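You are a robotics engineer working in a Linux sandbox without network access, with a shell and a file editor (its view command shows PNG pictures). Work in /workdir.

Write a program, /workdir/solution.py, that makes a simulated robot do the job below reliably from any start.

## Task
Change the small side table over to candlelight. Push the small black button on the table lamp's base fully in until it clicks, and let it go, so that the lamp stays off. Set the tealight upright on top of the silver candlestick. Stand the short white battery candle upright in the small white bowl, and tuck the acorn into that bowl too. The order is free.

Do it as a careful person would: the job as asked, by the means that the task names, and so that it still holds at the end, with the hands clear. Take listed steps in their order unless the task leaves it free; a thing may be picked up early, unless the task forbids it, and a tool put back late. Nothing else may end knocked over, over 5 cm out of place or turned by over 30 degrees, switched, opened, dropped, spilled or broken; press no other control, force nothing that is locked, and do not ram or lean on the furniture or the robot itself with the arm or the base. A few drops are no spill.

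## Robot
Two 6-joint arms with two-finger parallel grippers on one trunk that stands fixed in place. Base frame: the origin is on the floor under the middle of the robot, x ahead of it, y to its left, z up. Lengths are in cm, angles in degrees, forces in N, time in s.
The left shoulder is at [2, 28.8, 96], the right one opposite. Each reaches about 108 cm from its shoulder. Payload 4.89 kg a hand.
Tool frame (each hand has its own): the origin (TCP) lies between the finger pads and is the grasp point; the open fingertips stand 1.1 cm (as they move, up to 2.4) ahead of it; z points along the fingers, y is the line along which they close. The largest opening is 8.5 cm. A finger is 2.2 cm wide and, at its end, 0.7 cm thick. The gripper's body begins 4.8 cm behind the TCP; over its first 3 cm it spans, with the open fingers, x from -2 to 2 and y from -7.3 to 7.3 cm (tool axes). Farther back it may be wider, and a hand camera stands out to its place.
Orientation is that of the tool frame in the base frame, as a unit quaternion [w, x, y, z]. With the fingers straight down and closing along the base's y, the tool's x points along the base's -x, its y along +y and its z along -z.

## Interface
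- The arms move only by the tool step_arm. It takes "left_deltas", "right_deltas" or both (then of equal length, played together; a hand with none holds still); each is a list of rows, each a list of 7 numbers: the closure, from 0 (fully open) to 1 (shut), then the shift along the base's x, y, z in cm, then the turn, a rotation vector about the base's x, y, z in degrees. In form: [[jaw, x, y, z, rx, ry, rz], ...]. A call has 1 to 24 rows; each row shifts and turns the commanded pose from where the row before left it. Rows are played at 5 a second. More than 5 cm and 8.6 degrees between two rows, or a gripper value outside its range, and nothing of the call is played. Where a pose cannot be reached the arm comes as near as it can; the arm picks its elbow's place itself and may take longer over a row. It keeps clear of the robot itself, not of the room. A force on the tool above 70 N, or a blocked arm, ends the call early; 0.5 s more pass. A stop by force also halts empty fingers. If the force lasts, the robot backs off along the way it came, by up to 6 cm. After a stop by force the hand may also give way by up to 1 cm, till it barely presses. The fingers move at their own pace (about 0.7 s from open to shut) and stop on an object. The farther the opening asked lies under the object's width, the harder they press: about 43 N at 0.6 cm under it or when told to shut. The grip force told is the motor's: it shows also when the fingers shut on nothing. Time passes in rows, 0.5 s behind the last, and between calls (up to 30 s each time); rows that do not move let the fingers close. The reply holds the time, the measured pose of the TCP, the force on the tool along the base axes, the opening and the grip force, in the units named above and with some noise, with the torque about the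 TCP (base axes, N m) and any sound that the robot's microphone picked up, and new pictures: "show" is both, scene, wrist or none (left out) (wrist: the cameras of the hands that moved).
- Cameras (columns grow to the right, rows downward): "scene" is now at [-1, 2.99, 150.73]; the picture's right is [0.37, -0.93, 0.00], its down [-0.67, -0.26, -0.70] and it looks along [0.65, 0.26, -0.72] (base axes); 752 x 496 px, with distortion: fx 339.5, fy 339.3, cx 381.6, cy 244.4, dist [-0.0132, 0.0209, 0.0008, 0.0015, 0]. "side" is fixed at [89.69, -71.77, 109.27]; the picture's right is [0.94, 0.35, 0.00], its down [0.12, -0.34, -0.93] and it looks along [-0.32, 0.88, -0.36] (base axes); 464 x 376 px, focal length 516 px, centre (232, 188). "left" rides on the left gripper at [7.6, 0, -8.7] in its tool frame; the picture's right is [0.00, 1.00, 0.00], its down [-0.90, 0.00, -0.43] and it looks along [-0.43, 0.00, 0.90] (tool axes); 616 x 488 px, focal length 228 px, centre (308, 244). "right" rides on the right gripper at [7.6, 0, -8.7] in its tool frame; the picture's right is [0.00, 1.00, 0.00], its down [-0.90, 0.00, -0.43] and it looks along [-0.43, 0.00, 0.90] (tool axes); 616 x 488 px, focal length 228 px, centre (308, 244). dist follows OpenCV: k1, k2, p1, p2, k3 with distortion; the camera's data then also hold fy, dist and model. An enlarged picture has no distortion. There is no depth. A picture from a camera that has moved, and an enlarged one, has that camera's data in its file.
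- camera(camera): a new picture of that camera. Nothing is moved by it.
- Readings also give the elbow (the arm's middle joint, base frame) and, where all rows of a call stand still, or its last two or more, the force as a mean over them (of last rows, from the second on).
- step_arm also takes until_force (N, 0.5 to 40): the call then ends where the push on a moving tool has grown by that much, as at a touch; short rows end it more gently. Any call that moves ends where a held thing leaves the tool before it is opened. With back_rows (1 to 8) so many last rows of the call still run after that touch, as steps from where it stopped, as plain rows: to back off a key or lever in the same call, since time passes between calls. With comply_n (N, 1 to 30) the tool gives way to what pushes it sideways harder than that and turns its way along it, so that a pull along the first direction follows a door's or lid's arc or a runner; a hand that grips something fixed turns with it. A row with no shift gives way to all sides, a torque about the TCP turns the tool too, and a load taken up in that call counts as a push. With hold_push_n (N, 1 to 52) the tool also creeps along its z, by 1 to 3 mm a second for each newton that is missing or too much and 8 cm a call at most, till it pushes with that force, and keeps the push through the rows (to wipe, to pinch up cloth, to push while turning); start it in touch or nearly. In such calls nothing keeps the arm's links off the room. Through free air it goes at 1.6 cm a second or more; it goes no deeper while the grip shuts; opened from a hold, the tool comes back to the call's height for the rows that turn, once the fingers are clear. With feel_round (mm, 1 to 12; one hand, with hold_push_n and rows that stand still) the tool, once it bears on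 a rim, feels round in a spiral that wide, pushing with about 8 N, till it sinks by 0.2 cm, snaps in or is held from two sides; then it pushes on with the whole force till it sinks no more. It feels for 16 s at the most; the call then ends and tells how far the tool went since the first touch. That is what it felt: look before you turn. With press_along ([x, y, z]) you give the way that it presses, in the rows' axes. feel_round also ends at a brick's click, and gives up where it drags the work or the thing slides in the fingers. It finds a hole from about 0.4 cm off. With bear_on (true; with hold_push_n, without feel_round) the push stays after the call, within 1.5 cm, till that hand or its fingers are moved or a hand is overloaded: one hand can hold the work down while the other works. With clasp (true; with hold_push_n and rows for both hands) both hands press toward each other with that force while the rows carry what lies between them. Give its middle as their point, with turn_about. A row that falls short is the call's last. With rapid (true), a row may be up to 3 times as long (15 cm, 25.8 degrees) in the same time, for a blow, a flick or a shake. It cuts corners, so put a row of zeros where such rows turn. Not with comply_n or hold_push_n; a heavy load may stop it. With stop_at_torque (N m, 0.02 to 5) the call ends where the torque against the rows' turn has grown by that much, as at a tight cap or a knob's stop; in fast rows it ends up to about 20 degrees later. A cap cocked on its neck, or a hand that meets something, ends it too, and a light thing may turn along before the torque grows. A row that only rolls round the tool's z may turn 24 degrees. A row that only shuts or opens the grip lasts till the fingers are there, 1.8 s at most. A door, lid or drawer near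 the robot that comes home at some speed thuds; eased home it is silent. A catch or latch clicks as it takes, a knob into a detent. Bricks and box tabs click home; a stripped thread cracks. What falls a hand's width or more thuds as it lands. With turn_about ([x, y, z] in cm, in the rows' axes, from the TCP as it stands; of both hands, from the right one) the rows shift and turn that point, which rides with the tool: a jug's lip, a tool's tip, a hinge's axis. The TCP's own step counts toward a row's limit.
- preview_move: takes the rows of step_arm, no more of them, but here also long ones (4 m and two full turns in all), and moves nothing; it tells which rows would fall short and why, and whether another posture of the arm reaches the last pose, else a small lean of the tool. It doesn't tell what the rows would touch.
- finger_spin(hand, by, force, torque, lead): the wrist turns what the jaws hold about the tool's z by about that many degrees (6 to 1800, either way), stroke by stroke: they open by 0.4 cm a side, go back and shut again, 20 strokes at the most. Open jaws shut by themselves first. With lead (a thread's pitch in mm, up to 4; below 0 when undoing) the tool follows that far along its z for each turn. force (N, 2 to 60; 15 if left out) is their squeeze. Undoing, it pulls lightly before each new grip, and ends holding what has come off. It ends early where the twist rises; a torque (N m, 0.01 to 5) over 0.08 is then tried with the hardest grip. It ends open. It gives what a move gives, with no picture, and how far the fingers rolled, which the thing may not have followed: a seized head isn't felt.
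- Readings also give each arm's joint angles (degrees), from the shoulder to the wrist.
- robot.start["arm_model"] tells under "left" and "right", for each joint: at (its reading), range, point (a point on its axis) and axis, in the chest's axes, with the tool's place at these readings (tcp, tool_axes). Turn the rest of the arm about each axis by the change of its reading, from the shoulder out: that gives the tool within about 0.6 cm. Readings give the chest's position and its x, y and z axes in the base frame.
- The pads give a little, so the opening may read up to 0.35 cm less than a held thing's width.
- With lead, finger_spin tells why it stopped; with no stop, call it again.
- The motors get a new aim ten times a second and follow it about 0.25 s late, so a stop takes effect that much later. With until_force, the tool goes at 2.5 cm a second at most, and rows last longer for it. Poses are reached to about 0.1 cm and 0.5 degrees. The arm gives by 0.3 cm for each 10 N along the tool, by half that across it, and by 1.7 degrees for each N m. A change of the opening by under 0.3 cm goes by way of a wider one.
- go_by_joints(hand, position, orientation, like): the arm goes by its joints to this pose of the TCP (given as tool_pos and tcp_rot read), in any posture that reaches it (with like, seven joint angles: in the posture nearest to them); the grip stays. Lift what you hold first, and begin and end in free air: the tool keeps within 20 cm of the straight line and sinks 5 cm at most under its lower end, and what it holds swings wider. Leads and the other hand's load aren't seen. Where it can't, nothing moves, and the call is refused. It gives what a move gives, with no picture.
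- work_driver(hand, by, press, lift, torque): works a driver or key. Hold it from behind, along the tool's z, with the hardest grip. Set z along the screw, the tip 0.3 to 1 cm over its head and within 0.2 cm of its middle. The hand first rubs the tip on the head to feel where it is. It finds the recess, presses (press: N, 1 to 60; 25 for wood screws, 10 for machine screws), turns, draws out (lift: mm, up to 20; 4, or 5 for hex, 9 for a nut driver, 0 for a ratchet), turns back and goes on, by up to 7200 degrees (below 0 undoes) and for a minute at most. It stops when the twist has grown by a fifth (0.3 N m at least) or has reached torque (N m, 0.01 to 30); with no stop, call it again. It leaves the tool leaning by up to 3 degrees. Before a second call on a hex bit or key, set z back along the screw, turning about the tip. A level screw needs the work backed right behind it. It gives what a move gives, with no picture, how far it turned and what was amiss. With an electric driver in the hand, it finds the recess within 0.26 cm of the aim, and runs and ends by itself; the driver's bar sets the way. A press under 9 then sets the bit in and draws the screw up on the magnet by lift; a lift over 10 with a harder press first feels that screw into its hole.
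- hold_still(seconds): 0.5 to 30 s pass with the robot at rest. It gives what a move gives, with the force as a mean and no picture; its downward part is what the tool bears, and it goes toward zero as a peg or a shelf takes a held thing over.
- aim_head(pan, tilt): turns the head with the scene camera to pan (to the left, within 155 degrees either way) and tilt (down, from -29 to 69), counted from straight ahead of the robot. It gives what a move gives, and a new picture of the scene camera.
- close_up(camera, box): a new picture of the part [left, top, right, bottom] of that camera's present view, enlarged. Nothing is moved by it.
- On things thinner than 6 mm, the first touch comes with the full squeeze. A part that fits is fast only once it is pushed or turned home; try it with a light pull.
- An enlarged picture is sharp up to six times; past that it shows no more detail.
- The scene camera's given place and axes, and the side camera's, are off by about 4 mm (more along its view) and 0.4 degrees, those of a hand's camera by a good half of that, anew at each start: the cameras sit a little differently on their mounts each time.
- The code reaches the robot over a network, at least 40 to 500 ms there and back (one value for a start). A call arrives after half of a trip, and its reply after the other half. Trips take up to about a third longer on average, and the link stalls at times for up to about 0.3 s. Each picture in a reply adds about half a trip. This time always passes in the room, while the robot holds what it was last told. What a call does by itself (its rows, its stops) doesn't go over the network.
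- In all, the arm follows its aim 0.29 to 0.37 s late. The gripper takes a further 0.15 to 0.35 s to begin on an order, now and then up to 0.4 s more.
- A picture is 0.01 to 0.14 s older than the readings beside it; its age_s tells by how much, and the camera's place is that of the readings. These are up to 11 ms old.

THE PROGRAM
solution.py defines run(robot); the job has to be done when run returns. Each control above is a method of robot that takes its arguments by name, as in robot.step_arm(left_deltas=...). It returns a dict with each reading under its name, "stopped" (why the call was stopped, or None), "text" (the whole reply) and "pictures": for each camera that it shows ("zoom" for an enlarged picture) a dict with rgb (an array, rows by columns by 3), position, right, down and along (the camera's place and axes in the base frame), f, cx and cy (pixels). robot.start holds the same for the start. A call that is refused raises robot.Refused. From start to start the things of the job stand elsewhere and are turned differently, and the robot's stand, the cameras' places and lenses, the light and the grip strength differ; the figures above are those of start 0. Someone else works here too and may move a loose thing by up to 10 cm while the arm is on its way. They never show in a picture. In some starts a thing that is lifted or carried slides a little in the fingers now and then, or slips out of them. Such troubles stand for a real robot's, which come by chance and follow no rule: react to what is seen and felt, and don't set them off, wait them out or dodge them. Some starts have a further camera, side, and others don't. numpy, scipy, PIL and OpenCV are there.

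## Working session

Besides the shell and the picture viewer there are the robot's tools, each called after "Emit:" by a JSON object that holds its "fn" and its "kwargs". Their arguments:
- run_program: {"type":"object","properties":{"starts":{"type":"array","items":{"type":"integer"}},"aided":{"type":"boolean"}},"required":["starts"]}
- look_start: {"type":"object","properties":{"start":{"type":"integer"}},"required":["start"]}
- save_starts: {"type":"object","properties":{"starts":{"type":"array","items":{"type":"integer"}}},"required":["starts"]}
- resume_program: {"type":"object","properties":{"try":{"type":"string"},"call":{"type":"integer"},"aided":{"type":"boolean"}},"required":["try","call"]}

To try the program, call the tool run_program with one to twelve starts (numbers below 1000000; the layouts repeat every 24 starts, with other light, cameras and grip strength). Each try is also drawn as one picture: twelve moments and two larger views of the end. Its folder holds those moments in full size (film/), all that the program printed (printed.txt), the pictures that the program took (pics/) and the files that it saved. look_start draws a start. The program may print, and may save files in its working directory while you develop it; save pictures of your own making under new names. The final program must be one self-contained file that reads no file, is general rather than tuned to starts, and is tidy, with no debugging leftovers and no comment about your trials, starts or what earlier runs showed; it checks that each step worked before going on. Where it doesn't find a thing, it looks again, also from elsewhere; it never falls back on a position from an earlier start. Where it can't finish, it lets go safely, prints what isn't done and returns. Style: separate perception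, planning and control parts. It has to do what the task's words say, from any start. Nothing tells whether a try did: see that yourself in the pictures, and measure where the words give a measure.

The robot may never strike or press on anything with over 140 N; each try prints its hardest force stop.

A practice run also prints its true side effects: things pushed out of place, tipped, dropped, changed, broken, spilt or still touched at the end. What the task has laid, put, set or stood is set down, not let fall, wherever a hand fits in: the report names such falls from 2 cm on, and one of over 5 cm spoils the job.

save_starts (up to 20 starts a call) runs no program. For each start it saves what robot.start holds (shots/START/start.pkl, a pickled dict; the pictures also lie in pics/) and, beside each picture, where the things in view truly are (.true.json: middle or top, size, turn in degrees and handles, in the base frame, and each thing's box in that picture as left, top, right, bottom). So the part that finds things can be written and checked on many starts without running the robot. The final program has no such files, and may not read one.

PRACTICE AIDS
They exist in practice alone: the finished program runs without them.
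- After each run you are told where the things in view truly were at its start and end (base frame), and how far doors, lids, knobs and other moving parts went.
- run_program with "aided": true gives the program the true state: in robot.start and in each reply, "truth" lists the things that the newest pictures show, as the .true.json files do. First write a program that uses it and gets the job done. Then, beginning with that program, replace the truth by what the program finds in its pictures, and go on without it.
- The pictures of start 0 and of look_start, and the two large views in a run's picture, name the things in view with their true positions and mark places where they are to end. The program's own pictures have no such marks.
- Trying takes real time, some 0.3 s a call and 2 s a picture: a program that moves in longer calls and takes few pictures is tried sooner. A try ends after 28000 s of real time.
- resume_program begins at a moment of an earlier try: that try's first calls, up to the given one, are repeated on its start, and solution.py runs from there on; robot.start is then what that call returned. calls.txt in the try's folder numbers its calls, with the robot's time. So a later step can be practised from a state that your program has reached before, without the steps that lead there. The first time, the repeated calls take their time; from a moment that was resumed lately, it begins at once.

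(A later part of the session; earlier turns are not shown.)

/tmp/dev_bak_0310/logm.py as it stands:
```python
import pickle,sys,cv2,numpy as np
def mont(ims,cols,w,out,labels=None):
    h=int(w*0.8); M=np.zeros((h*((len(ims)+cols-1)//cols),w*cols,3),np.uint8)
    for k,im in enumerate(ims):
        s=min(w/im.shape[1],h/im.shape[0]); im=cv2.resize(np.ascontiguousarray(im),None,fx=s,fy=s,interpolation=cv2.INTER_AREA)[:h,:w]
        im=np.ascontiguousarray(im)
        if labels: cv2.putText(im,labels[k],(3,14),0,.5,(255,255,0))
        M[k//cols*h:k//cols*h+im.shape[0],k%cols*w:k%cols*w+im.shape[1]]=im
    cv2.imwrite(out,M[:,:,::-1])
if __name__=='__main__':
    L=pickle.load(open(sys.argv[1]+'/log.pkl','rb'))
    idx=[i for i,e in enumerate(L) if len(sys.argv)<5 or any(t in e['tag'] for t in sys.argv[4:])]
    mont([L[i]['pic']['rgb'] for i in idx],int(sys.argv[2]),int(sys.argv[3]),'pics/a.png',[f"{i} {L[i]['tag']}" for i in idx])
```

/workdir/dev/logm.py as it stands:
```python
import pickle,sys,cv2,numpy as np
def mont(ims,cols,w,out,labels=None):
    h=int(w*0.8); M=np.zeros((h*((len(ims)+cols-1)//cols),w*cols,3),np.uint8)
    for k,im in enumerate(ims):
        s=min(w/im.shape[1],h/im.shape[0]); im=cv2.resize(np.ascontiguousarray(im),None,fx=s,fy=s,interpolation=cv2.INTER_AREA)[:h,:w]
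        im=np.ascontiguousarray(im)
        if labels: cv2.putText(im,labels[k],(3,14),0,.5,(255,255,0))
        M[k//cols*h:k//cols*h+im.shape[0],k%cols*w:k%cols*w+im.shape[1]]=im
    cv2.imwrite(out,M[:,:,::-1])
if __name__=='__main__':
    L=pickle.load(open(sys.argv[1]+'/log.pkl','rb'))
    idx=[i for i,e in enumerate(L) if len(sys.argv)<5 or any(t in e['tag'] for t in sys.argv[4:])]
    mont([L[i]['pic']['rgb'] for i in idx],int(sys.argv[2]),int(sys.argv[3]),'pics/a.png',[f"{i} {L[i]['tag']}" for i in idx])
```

Emit:
{"fn": "run_program", "kwargs": {"starts": [132,133,134,135,136,137,138,139,140,141,142,143]}}

```text
start 132: the program ran to its end; ended at 209 s after 93 calls; force stops 0; side effects: none; picture: runs/035_start132/film.png
truly, at the start (base frame, cm): table lamp switch middle [71.9, 19.4, 64.3], slid to -0.0 (shut 0.0, open 0.3); tealight middle [70.5, -6.0, 61.8], turned 0.0 degrees; candlestick middle [59.0, 10.5, 68.0], turned 0.0 degrees; short battery candle middle [79.0, -5.0, 65.9], turned 0.0 degrees; acorn bowl top [60.0, -2.0, 61.4], turned 0.0 degrees; acorn middle [71.7, -0.4, 62.5], turned 26.0 degrees; small bowl middle [60.0, -2.0, 63.5], turned 0.0 degrees; table lamp middle [69.1, 24.0, 94.3], turned 0.0 degrees
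truly, at the end (base frame, cm): table lamp switch middle [71.9, 19.4, 64.3], slid to -0.0 (shut 0.0, open 0.3); tealight middle [59.2, 10.6, 75.8], turned -3.0 degrees; candlestick middle [59.0, 10.5, 68.0], turned 0.0 degrees; short battery candle middle [59.6, -1.8, 66.3], turned 0.0 degrees; acorn bowl top [60.0, -2.0, 61.4], turned 0.0 degrees; acorn middle [62.6, -4.4, 64.0], turned 38.0 degrees; small bowl middle [60.0, -2.0, 63.5], turned 0.0 degrees; table lamp middle [69.1, 24.0, 94.3], turned 0.0 degrees
truly, parts that move: table lamp switch slides from 0 (shut) to 3 (open) mm: -0 at the start, -0 to 2.8 on the way, -0 at the end
The job is done.

start 133: the program ran to its end; ended at 231 s after 84 calls; force stops 0; side effects: none; picture: runs/035_start133/film.png
truly, at the start (base frame, cm): table lamp switch middle [71.9, 19.4, 64.3], slid to -0.0 (shut 0.0, open 0.3); tealight middle [70.0, -4.6, 61.8], turned 66.0 degrees; candlestick middle [59.0, 10.5, 68.0], turned 0.0 degrees; short battery candle middle [76.9, -6.3, 65.9], turned -2.0 degrees; acorn bowl top [60.0, -2.0, 61.4], turned 0.0 degrees; acorn middle [77.0, 3.0, 62.5], turned 0.0 degrees; small bowl middle [60.0, -2.0, 63.5], turned 0.0 degrees; table lamp middle [69.1, 24.0, 94.3], turned 0.0 degrees
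truly, at the end (base frame, cm): table lamp switch middle [71.9, 19.4, 64.3], slid to -0.0 (shut 0.0, open 0.3); tealight middle [58.9, 10.6, 75.8], turned -4.0 degrees; candlestick middle [59.0, 10.5, 68.0], turned 0.0 degrees; short battery candle middle [59.5, -1.5, 66.3], turned -2.0 degrees; acorn bowl top [60.0, -2.0, 61.4], turned 0.0 degrees; acorn middle [62.0, -4.6, 63.7], turned 2.0 degrees; small bowl middle [60.0, -2.0, 63.5], turned 0.0 degrees; table lamp middle [69.1, 24.0, 94.3], turned 0.0 degrees
truly, parts that move: table lamp switch slides from 0 (shut) to 3 (open) mm: -0 at the start, -0 to 2.8 on the way, -0 at the end
The job is done.

start 134: the program ran to its end; ended at 203 s after 88 calls; force stops 0; side effects: none; picture: runs/035_start134/film.png
truly, at the start (base frame, cm): table lamp switch middle [76.9, 19.4, 64.3], slid to -0.0 (shut 0.0, open 0.3); tealight middle [76.0, -2.0, 61.8], turned -22.0 degrees; candlestick middle [64.0, 10.5, 68.0], turned 0.0 degrees; short battery candle middle [84.0, -5.0, 65.9], turned 0.0 degrees; acorn bowl top [65.0, -2.0, 61.4], turned 0.0 degrees; acorn middle [82.0, 3.0, 62.5], turned 0.0 degrees; small bowl middle [65.0, -2.0, 63.5], turned 0.0 degrees; table lamp middle [74.1, 24.0, 94.3], turned 0.0 degrees
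truly, at the end (base frame, cm): table lamp switch middle [76.9, 19.4, 64.3], slid to -0.0 (shut 0.0, open 0.3); tealight middle [64.0, 10.4, 75.8], turned -89.0 degrees; candlestick middle [64.0, 10.5, 68.0], turned 0.0 degrees; short battery candle middle [64.3, -1.5, 66.3], turned -6.0 degrees; acorn bowl top [64.9, -1.9, 61.4], turned 0.0 degrees; acorn middle [67.4, -4.1, 63.8], turned 11.0 degrees; small bowl middle [64.9, -1.9, 63.5], turned 0.0 degrees; table lamp middle [74.1, 24.0, 94.3], turned 0.0 degrees
truly, parts that move: table lamp switch slides from 0 (shut) to 3 (open) mm: -0 at the start, -0 to 2.8 on the way, -0 at the end
The job is done.

start 135: the program ran to its end; ended at 215 s after 90 calls; force stops 0; side effects: none; picture: runs/035_start135/film.png
truly, at the start (base frame, cm): table lamp switch middle [76.9, 19.4, 64.3], slid to -0.0 (shut 0.0, open 0.3); tealight middle [76.3, -4.4, 61.8], turned -134.0 degrees; candlestick middle [64.0, 10.5, 68.0], turned 0.0 degrees; short battery candle middle [84.0, -5.0, 65.9], turned 0.0 degrees; acorn bowl top [65.0, -2.0, 61.4], turned 0.0 degrees; acorn middle [82.0, 3.0, 62.5], turned 0.0 degrees; small bowl middle [65.0, -2.0, 63.5], turned 0.0 degrees; table lamp middle [74.1, 24.0, 94.3], turned 0.0 degrees
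truly, at the end (base frame, cm): table lamp switch middle [76.9, 19.4, 64.3], slid to -0.0 (shut 0.0, open 0.3); tealight middle [64.1, 10.7, 75.8], turned -148.0 degrees; candlestick middle [64.0, 10.5, 68.0], turned 0.0 degrees; short battery candle middle [64.4, -1.6, 66.3], turned -11.0 degrees; acorn bowl top [65.0, -2.1, 61.4], turned -1.0 degrees; acorn middle [67.5, -4.2, 63.8], turned 11.0 degrees; small bowl middle [65.0, -2.1, 63.5], turned -1.0 degrees; table lamp middle [74.1, 24.0, 94.3], turned 0.0 degrees
truly, parts that move: table lamp switch slides from 0 (shut) to 3 (open) mm: -0 at the start, -0 to 2.8 on the way, -0 at the end
The job is done.

start 136: the program ran to its end; ended at 183 s after 84 calls; force stops 0; side effects: none; picture: runs/035_start136/film.png
truly, at the start (base frame, cm): table lamp switch middle [76.9, 19.4, 64.3], slid to -0.0 (shut 0.0, open 0.3); tealight middle [75.6, -3.7, 61.8], turned 9.0 degrees; candlestick middle [64.0, 10.5, 68.0], turned 0.0 degrees; short battery candle middle [84.0, -5.0, 65.9], turned 0.0 degrees; acorn bowl top [65.0, -2.0, 61.4], turned 0.0 degrees; acorn middle [82.0, 3.0, 62.5], turned 0.0 degrees; small bowl middle [65.0, -2.0, 63.5], turned 0.0 degrees; table lamp middle [74.1, 24.0, 94.3], turned 0.0 degrees
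truly, at the end (base frame, cm): table lamp switch middle [76.9, 19.4, 64.3], slid to -0.0 (shut 0.0, open 0.3); tealight middle [64.1, 10.6, 75.8], turned -49.0 degrees; candlestick middle [64.0, 10.5, 68.0], turned 0.0 degrees; short battery candle middle [64.5, -1.8, 66.3], turned 4.0 degrees; acorn bowl top [65.1, -2.1, 61.4], turned -1.0 degrees; acorn middle [68.1, -3.7, 63.8], turned 20.0 degrees; small bowl middle [65.1, -2.1, 63.5], turned -1.0 degrees; table lamp middle [74.1, 24.0, 94.3], turned 0.0 degrees
truly, parts that move: table lamp switch slides from 0 (shut) to 3 (open) mm: -0 at the start, -0 to 2.8 on the way, -0 at the end
The job is done.

start 137: the program ran to its end; ended at 224 s after 88 calls; force stops 0; side effects: none; picture: runs/035_start137/film.png
truly, at the start (base frame, cm): table lamp switch middle [76.9, 19.4, 64.3], slid to -0.0 (shut 0.0, open 0.3); tealight middle [75.5, -6.0, 61.8], turned 0.0 degrees; candlestick middle [64.0, 10.5, 68.0], turned 0.0 degrees; short battery candle middle [84.0, -5.0, 65.9], turned 0.0 degrees; acorn bowl top [65.0, -2.0, 61.4], turned 0.0 degrees; acorn middle [79.8, 0.6, 62.5], turned 88.0 degrees; small bowl middle [65.0, -2.0, 63.5], turned 0.0 degrees; table lamp middle [74.1, 24.0, 94.3], turned 0.0 degrees
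truly, at the end (base frame, cm): table lamp switch middle [76.9, 19.4, 64.3], slid to -0.0 (shut 0.0, open 0.3); tealight middle [64.0, 10.5, 75.8], turned -40.0 degrees; candlestick middle [64.0, 10.5, 68.0], turned 0.0 degrees; short battery candle middle [64.5, -1.6, 66.3], turned 0.0 degrees; acorn bowl top [65.0, -2.0, 61.4], turned 0.0 degrees; acorn middle [67.0, -4.6, 63.7], turned 89.0 degrees; small bowl middle [65.0, -2.0, 63.5], turned 0.0 degrees; table lamp middle [74.1, 24.0, 94.3], turned 0.0 degrees
truly, parts that move: table lamp switch slides from 0 (shut) to 3 (open) mm: -0 at the start, -0 to 2.8 on the way, -0 at the end
The job is done.

start 138: the program ran to its end; ended at 196 s after 84 calls; force stops 0; side effects: none; picture: runs/035_start138/film.png
truly, at the start (base frame, cm): table lamp switch middle [76.9, 19.4, 64.3], slid to -0.0 (shut 0.0, open 0.3); tealight middle [75.4, -3.1, 61.8], turned 38.0 degrees; candlestick middle [64.0, 10.5, 68.0], turned 0.0 degrees; short battery candle middle [84.0, -5.0, 65.9], turned 0.0 degrees; acorn bowl top [65.0, -2.0, 61.4], turned 0.0 degrees; acorn middle [82.0, 3.0, 62.5], turned 0.0 degrees; small bowl middle [65.0, -2.0, 63.5], turned 0.0 degrees; table lamp middle [74.1, 24.0, 94.3], turned 0.0 degrees
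truly, at the end (base frame, cm): table lamp switch middle [76.9, 19.4, 64.3], slid to -0.0 (shut 0.0, open 0.3); tealight middle [63.9, 10.5, 75.8], turned -42.0 degrees; candlestick middle [64.0, 10.5, 68.0], turned 0.0 degrees; short battery candle middle [64.4, -1.7, 66.3], turned -1.0 degrees; acorn middle [68.1, -3.3, 63.8], turned 14.0 degrees; small bowl middle [65.0, -2.0, 63.5], turned 0.0 degrees; table lamp middle [74.1, 24.0, 94.3], turned 0.0 degrees
truly, parts that move: table lamp switch slides from 0 (shut) to 3 (open) mm: -0 at the start, -0 to 2.8 on the way, -0 at the end
The job is done.

start 139: the program ran to its end; ended at 220 s after 82 calls; force stops 0; side effects: none; picture: runs/035_start139/film.png
truly, at the start (base frame, cm): table lamp switch middle [76.9, 19.4, 64.3], slid to -0.0 (shut 0.0, open 0.3); tealight middle [75.0, -6.4, 61.8], turned -30.0 degrees; candlestick middle [64.0, 10.5, 68.0], turned 0.0 degrees; short battery candle middle [84.0, -5.0, 65.9], turned 0.0 degrees; acorn bowl top [65.0, -2.0, 61.4], turned 0.0 degrees; acorn middle [82.0, 3.0, 62.5], turned 0.0 degrees; small bowl middle [65.0, -2.0, 63.5], turned 0.0 degrees; table lamp middle [74.1, 24.0, 94.3], turned 0.0 degrees
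truly, at the end (base frame, cm): table lamp switch middle [76.9, 19.4, 64.3], slid to -0.0 (shut 0.0, open 0.3); tealight middle [64.0, 10.5, 75.8], turned -80.0 degrees; candlestick middle [64.0, 10.5, 68.0], turned 0.0 degrees; short battery candle middle [64.4, -1.9, 66.3], turned -1.0 degrees; acorn bowl top [65.0, -2.1, 61.4], turned -1.0 degrees; acorn middle [67.3, -4.6, 63.9], turned 12.0 degrees; small bowl middle [65.0, -2.1, 63.5], turned -1.0 degrees; table lamp middle [74.1, 24.0, 94.3], turned 0.0 degrees
truly, parts that move: table lamp switch slides from 0 (shut) to 3 (open) mm: -0 at the start, -0 to 2.8 on the way, -0 at the end
The job is done.

start 140: the program ran to its end; ended at 189 s after 84 calls; force stops 0; side effects: none; picture: runs/035_start140/film.png
truly, at the start (base frame, cm): table lamp switch middle [76.9, 19.4, 64.3], slid to -0.0 (shut 0.0, open 0.3); tealight middle [77.1, -4.4, 61.8], turned -86.0 degrees; candlestick middle [64.0, 10.5, 68.0], turned 0.0 degrees; short battery candle middle [84.0, -5.0, 65.9], turned 0.0 degrees; acorn bowl top [65.0, -2.0, 61.4], turned 0.0 degrees; acorn middle [82.0, 3.0, 62.5], turned 0.0 degrees; small bowl middle [65.0, -2.0, 63.5], turned 0.0 degrees; table lamp middle [74.1, 24.0, 94.3], turned 0.0 degrees
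truly, at the end (base frame, cm): table lamp switch middle [76.9, 19.4, 64.3], slid to -0.0 (shut 0.0, open 0.3); tealight middle [64.0, 10.6, 75.8], turned -125.0 degrees; candlestick middle [64.0, 10.5, 68.0], turned 0.0 degrees; short battery candle middle [64.4, -1.9, 66.3], turned -1.0 degrees; acorn bowl top [65.0, -2.1, 61.4], turned -1.0 degrees; acorn middle [67.9, -3.6, 63.7], turned 15.0 degrees; small bowl middle [65.0, -2.1, 63.5], turned -1.0 degrees; table lamp middle [74.1, 24.0, 94.3], turned 0.0 degrees
truly, parts that move: table lamp switch slides from 0 (shut) to 3 (open) mm: -0 at the start, -0 to 2.8 on the way, -0 at the end
The job is done.

start 141: the program ran to its end; ended at 209 s after 85 calls; force stops 0; side effects: none; picture: runs/035_start141/film.png
truly, at the start (base frame, cm): table lamp switch middle [76.9, 19.4, 64.3], slid to -0.0 (shut 0.0, open 0.3); tealight middle [75.7, -2.4, 61.8], turned 86.0 degrees; candlestick middle [64.0, 10.5, 68.0], turned 0.0 degrees; short battery candle middle [82.7, -6.4, 65.9], turned -98.0 degrees; acorn bowl top [65.0, -2.0, 61.4], turned 0.0 degrees; acorn middle [82.0, 3.0, 62.5], turned 0.0 degrees; small bowl middle [65.0, -2.0, 63.5], turned 0.0 degrees; table lamp middle [74.1, 24.0, 94.3], turned 0.0 degrees
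truly, at the end (base frame, cm): table lamp switch middle [76.9, 19.4, 64.3], slid to -0.0 (shut 0.0, open 0.3); tealight middle [64.0, 10.3, 75.8], turned 16.0 degrees; candlestick middle [64.0, 10.5, 68.0], turned 0.0 degrees; short battery candle middle [64.6, -1.9, 66.3], turned -100.0 degrees; acorn bowl top [65.0, -2.2, 61.4], turned -2.0 degrees; acorn middle [66.9, -5.1, 63.9], turned 6.0 degrees; small bowl middle [65.0, -2.2, 63.5], turned -2.0 degrees; table lamp middle [74.1, 24.0, 94.3], turned 0.0 degrees
truly, parts that move: table lamp switch slides from 0 (shut) to 3 (open) mm: -0 at the start, -0 to 2.8 on the way, -0 at the end
The job is done.

start 142: the program ran to its end; ended at 194 s after 84 calls; force stops 0; side effects: none; picture: runs/035_start142/film.png
truly, at the start (base frame, cm): table lamp switch middle [76.9, 19.4, 64.3], slid to -0.0 (shut 0.0, open 0.3); tealight middle [76.0, -1.0, 61.8], turned 44.0 degrees; candlestick middle [64.0, 10.5, 68.0], turned 0.0 degrees; short battery candle middle [84.0, -5.0, 65.9], turned 0.0 degrees; acorn bowl top [65.0, -2.0, 61.4], turned 0.0 degrees; acorn middle [82.0, 3.0, 62.5], turned 0.0 degrees; small bowl middle [65.0, -2.0, 63.5], turned 0.0 degrees; table lamp middle [74.1, 24.0, 94.3], turned 0.0 degrees
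truly, at the end (base frame, cm): table lamp switch middle [76.9, 19.4, 64.3], slid to -0.0 (shut 0.0, open 0.3); tealight middle [64.2, 10.5, 75.8], turned -35.0 degrees; candlestick middle [64.0, 10.5, 68.0], turned 0.0 degrees; short battery candle middle [64.9, -1.8, 66.3], turned 4.0 degrees; acorn bowl top [65.3, -2.1, 61.4], turned 4.0 degrees; acorn middle [67.6, -4.7, 63.9], turned 5.0 degrees; small bowl middle [65.3, -2.1, 63.5], turned 4.0 degrees; table lamp middle [74.1, 24.0, 94.3], turned 0.0 degrees
truly, parts that move: table lamp switch slides from 0 (shut) to 3 (open) mm: -0 at the start, -0 to 2.8 on the way, -0 at the end
The job is done.

start 143: the program ran to its end; ended at 191 s after 87 calls; force stops 0; side effects: none; picture: runs/035_start143/film.png
truly, at the start (base frame, cm): table lamp switch middle [71.9, 19.4, 64.3], slid to -0.0 (shut 0.0, open 0.3); tealight middle [71.3, -1.7, 61.8], turned 129.0 degrees; candlestick middle [59.0, 10.5, 68.0], turned 0.0 degrees; short battery candle middle [79.0, -5.8, 65.9], turned 93.0 degrees; acorn bowl top [60.0, -2.0, 61.4], turned 0.0 degrees; acorn middle [77.0, 3.0, 62.5], turned 0.0 degrees; small bowl middle [60.0, -2.0, 63.5], turned 0.0 degrees; table lamp middle [69.1, 24.0, 94.3], turned 0.0 degrees
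truly, at the end (base frame, cm): table lamp switch middle [71.9, 19.4, 64.3], slid to -0.0 (shut 0.0, open 0.3); tealight middle [59.1, 10.5, 75.8], turned 59.0 degrees; candlestick middle [59.0, 10.5, 68.0], turned 0.0 degrees; short battery candle middle [59.6, -1.7, 66.3], turned 93.0 degrees; acorn middle [62.2, -4.8, 64.0], turned 4.0 degrees; small bowl middle [60.0, -2.0, 63.5], turned 0.0 degrees; table lamp middle [69.1, 24.0, 94.3], turned 0.0 degrees
truly, parts that move: table lamp switch slides from 0 (shut) to 3 (open) mm: -0 at the start, -0 to 2.8 on the way, -0 at the end
The job is done.
```

```bash
cd /workdir/dev; python3 - <<'EOF'
import glob,numpy as np
from PIL import Image
from logm import mont
ims=[];lab=[]
for d in sorted(glob.glob('/workdir/runs/03[35]_start*')):
    im=np.array(Image.open(sorted(glob.glob(d+'/film/*.png'))[-1]).convert('RGB')); h,w=im.shape[:2]
    im=im[:int(h*.7),int(w*.2):int(w*.75)]
    ims.append(np.array(Image.fromarray((255*(im/255.)**.75).astype(np.uint8)).resize((308,244)))); lab.append(d.split('start')[-1])
mont(ims,6,308,'/workdir/pics/a.png',lab)
EOF
cmp ../solution.py ../runs/035_start143/solution.py && echo same; grep -c aim_head ../runs/03[35]_start*/calls.txt | grep -vc ':1$'; grep -n -E 'open\(|pickle|truth|\.json|imwrite' ../solution.py
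```

```text
same
0
```

View /workdir/pics/a.png

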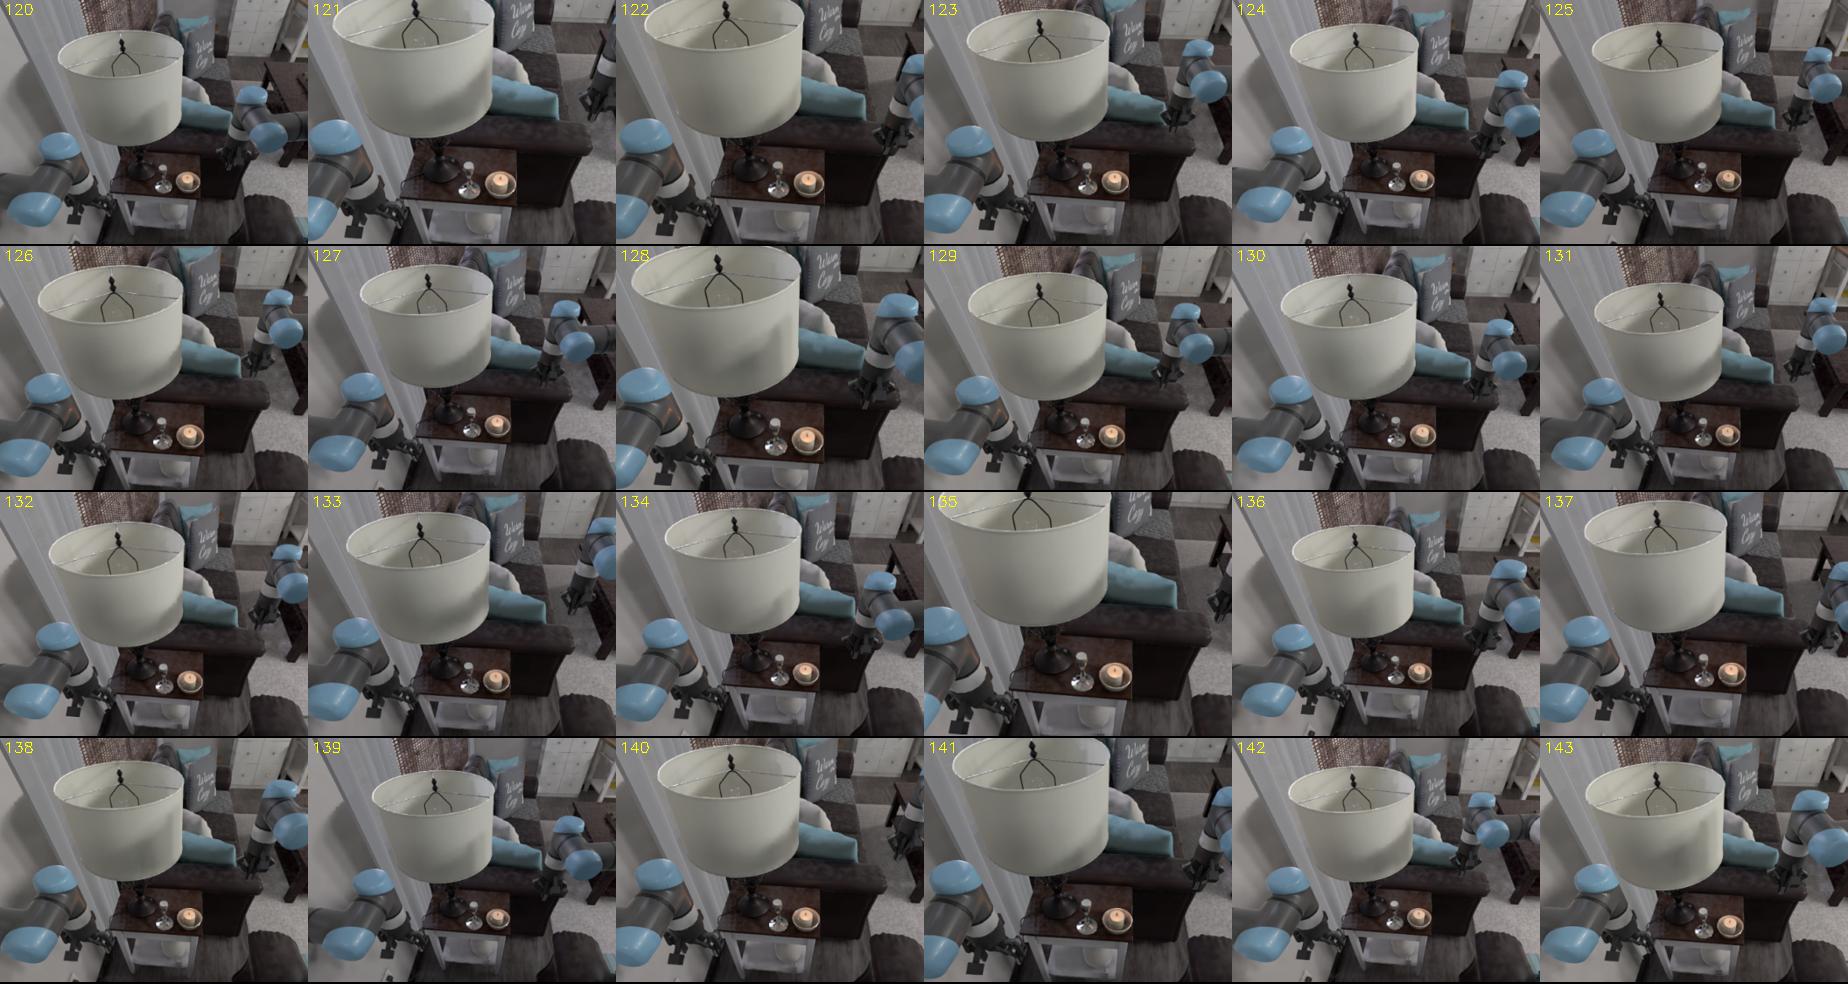

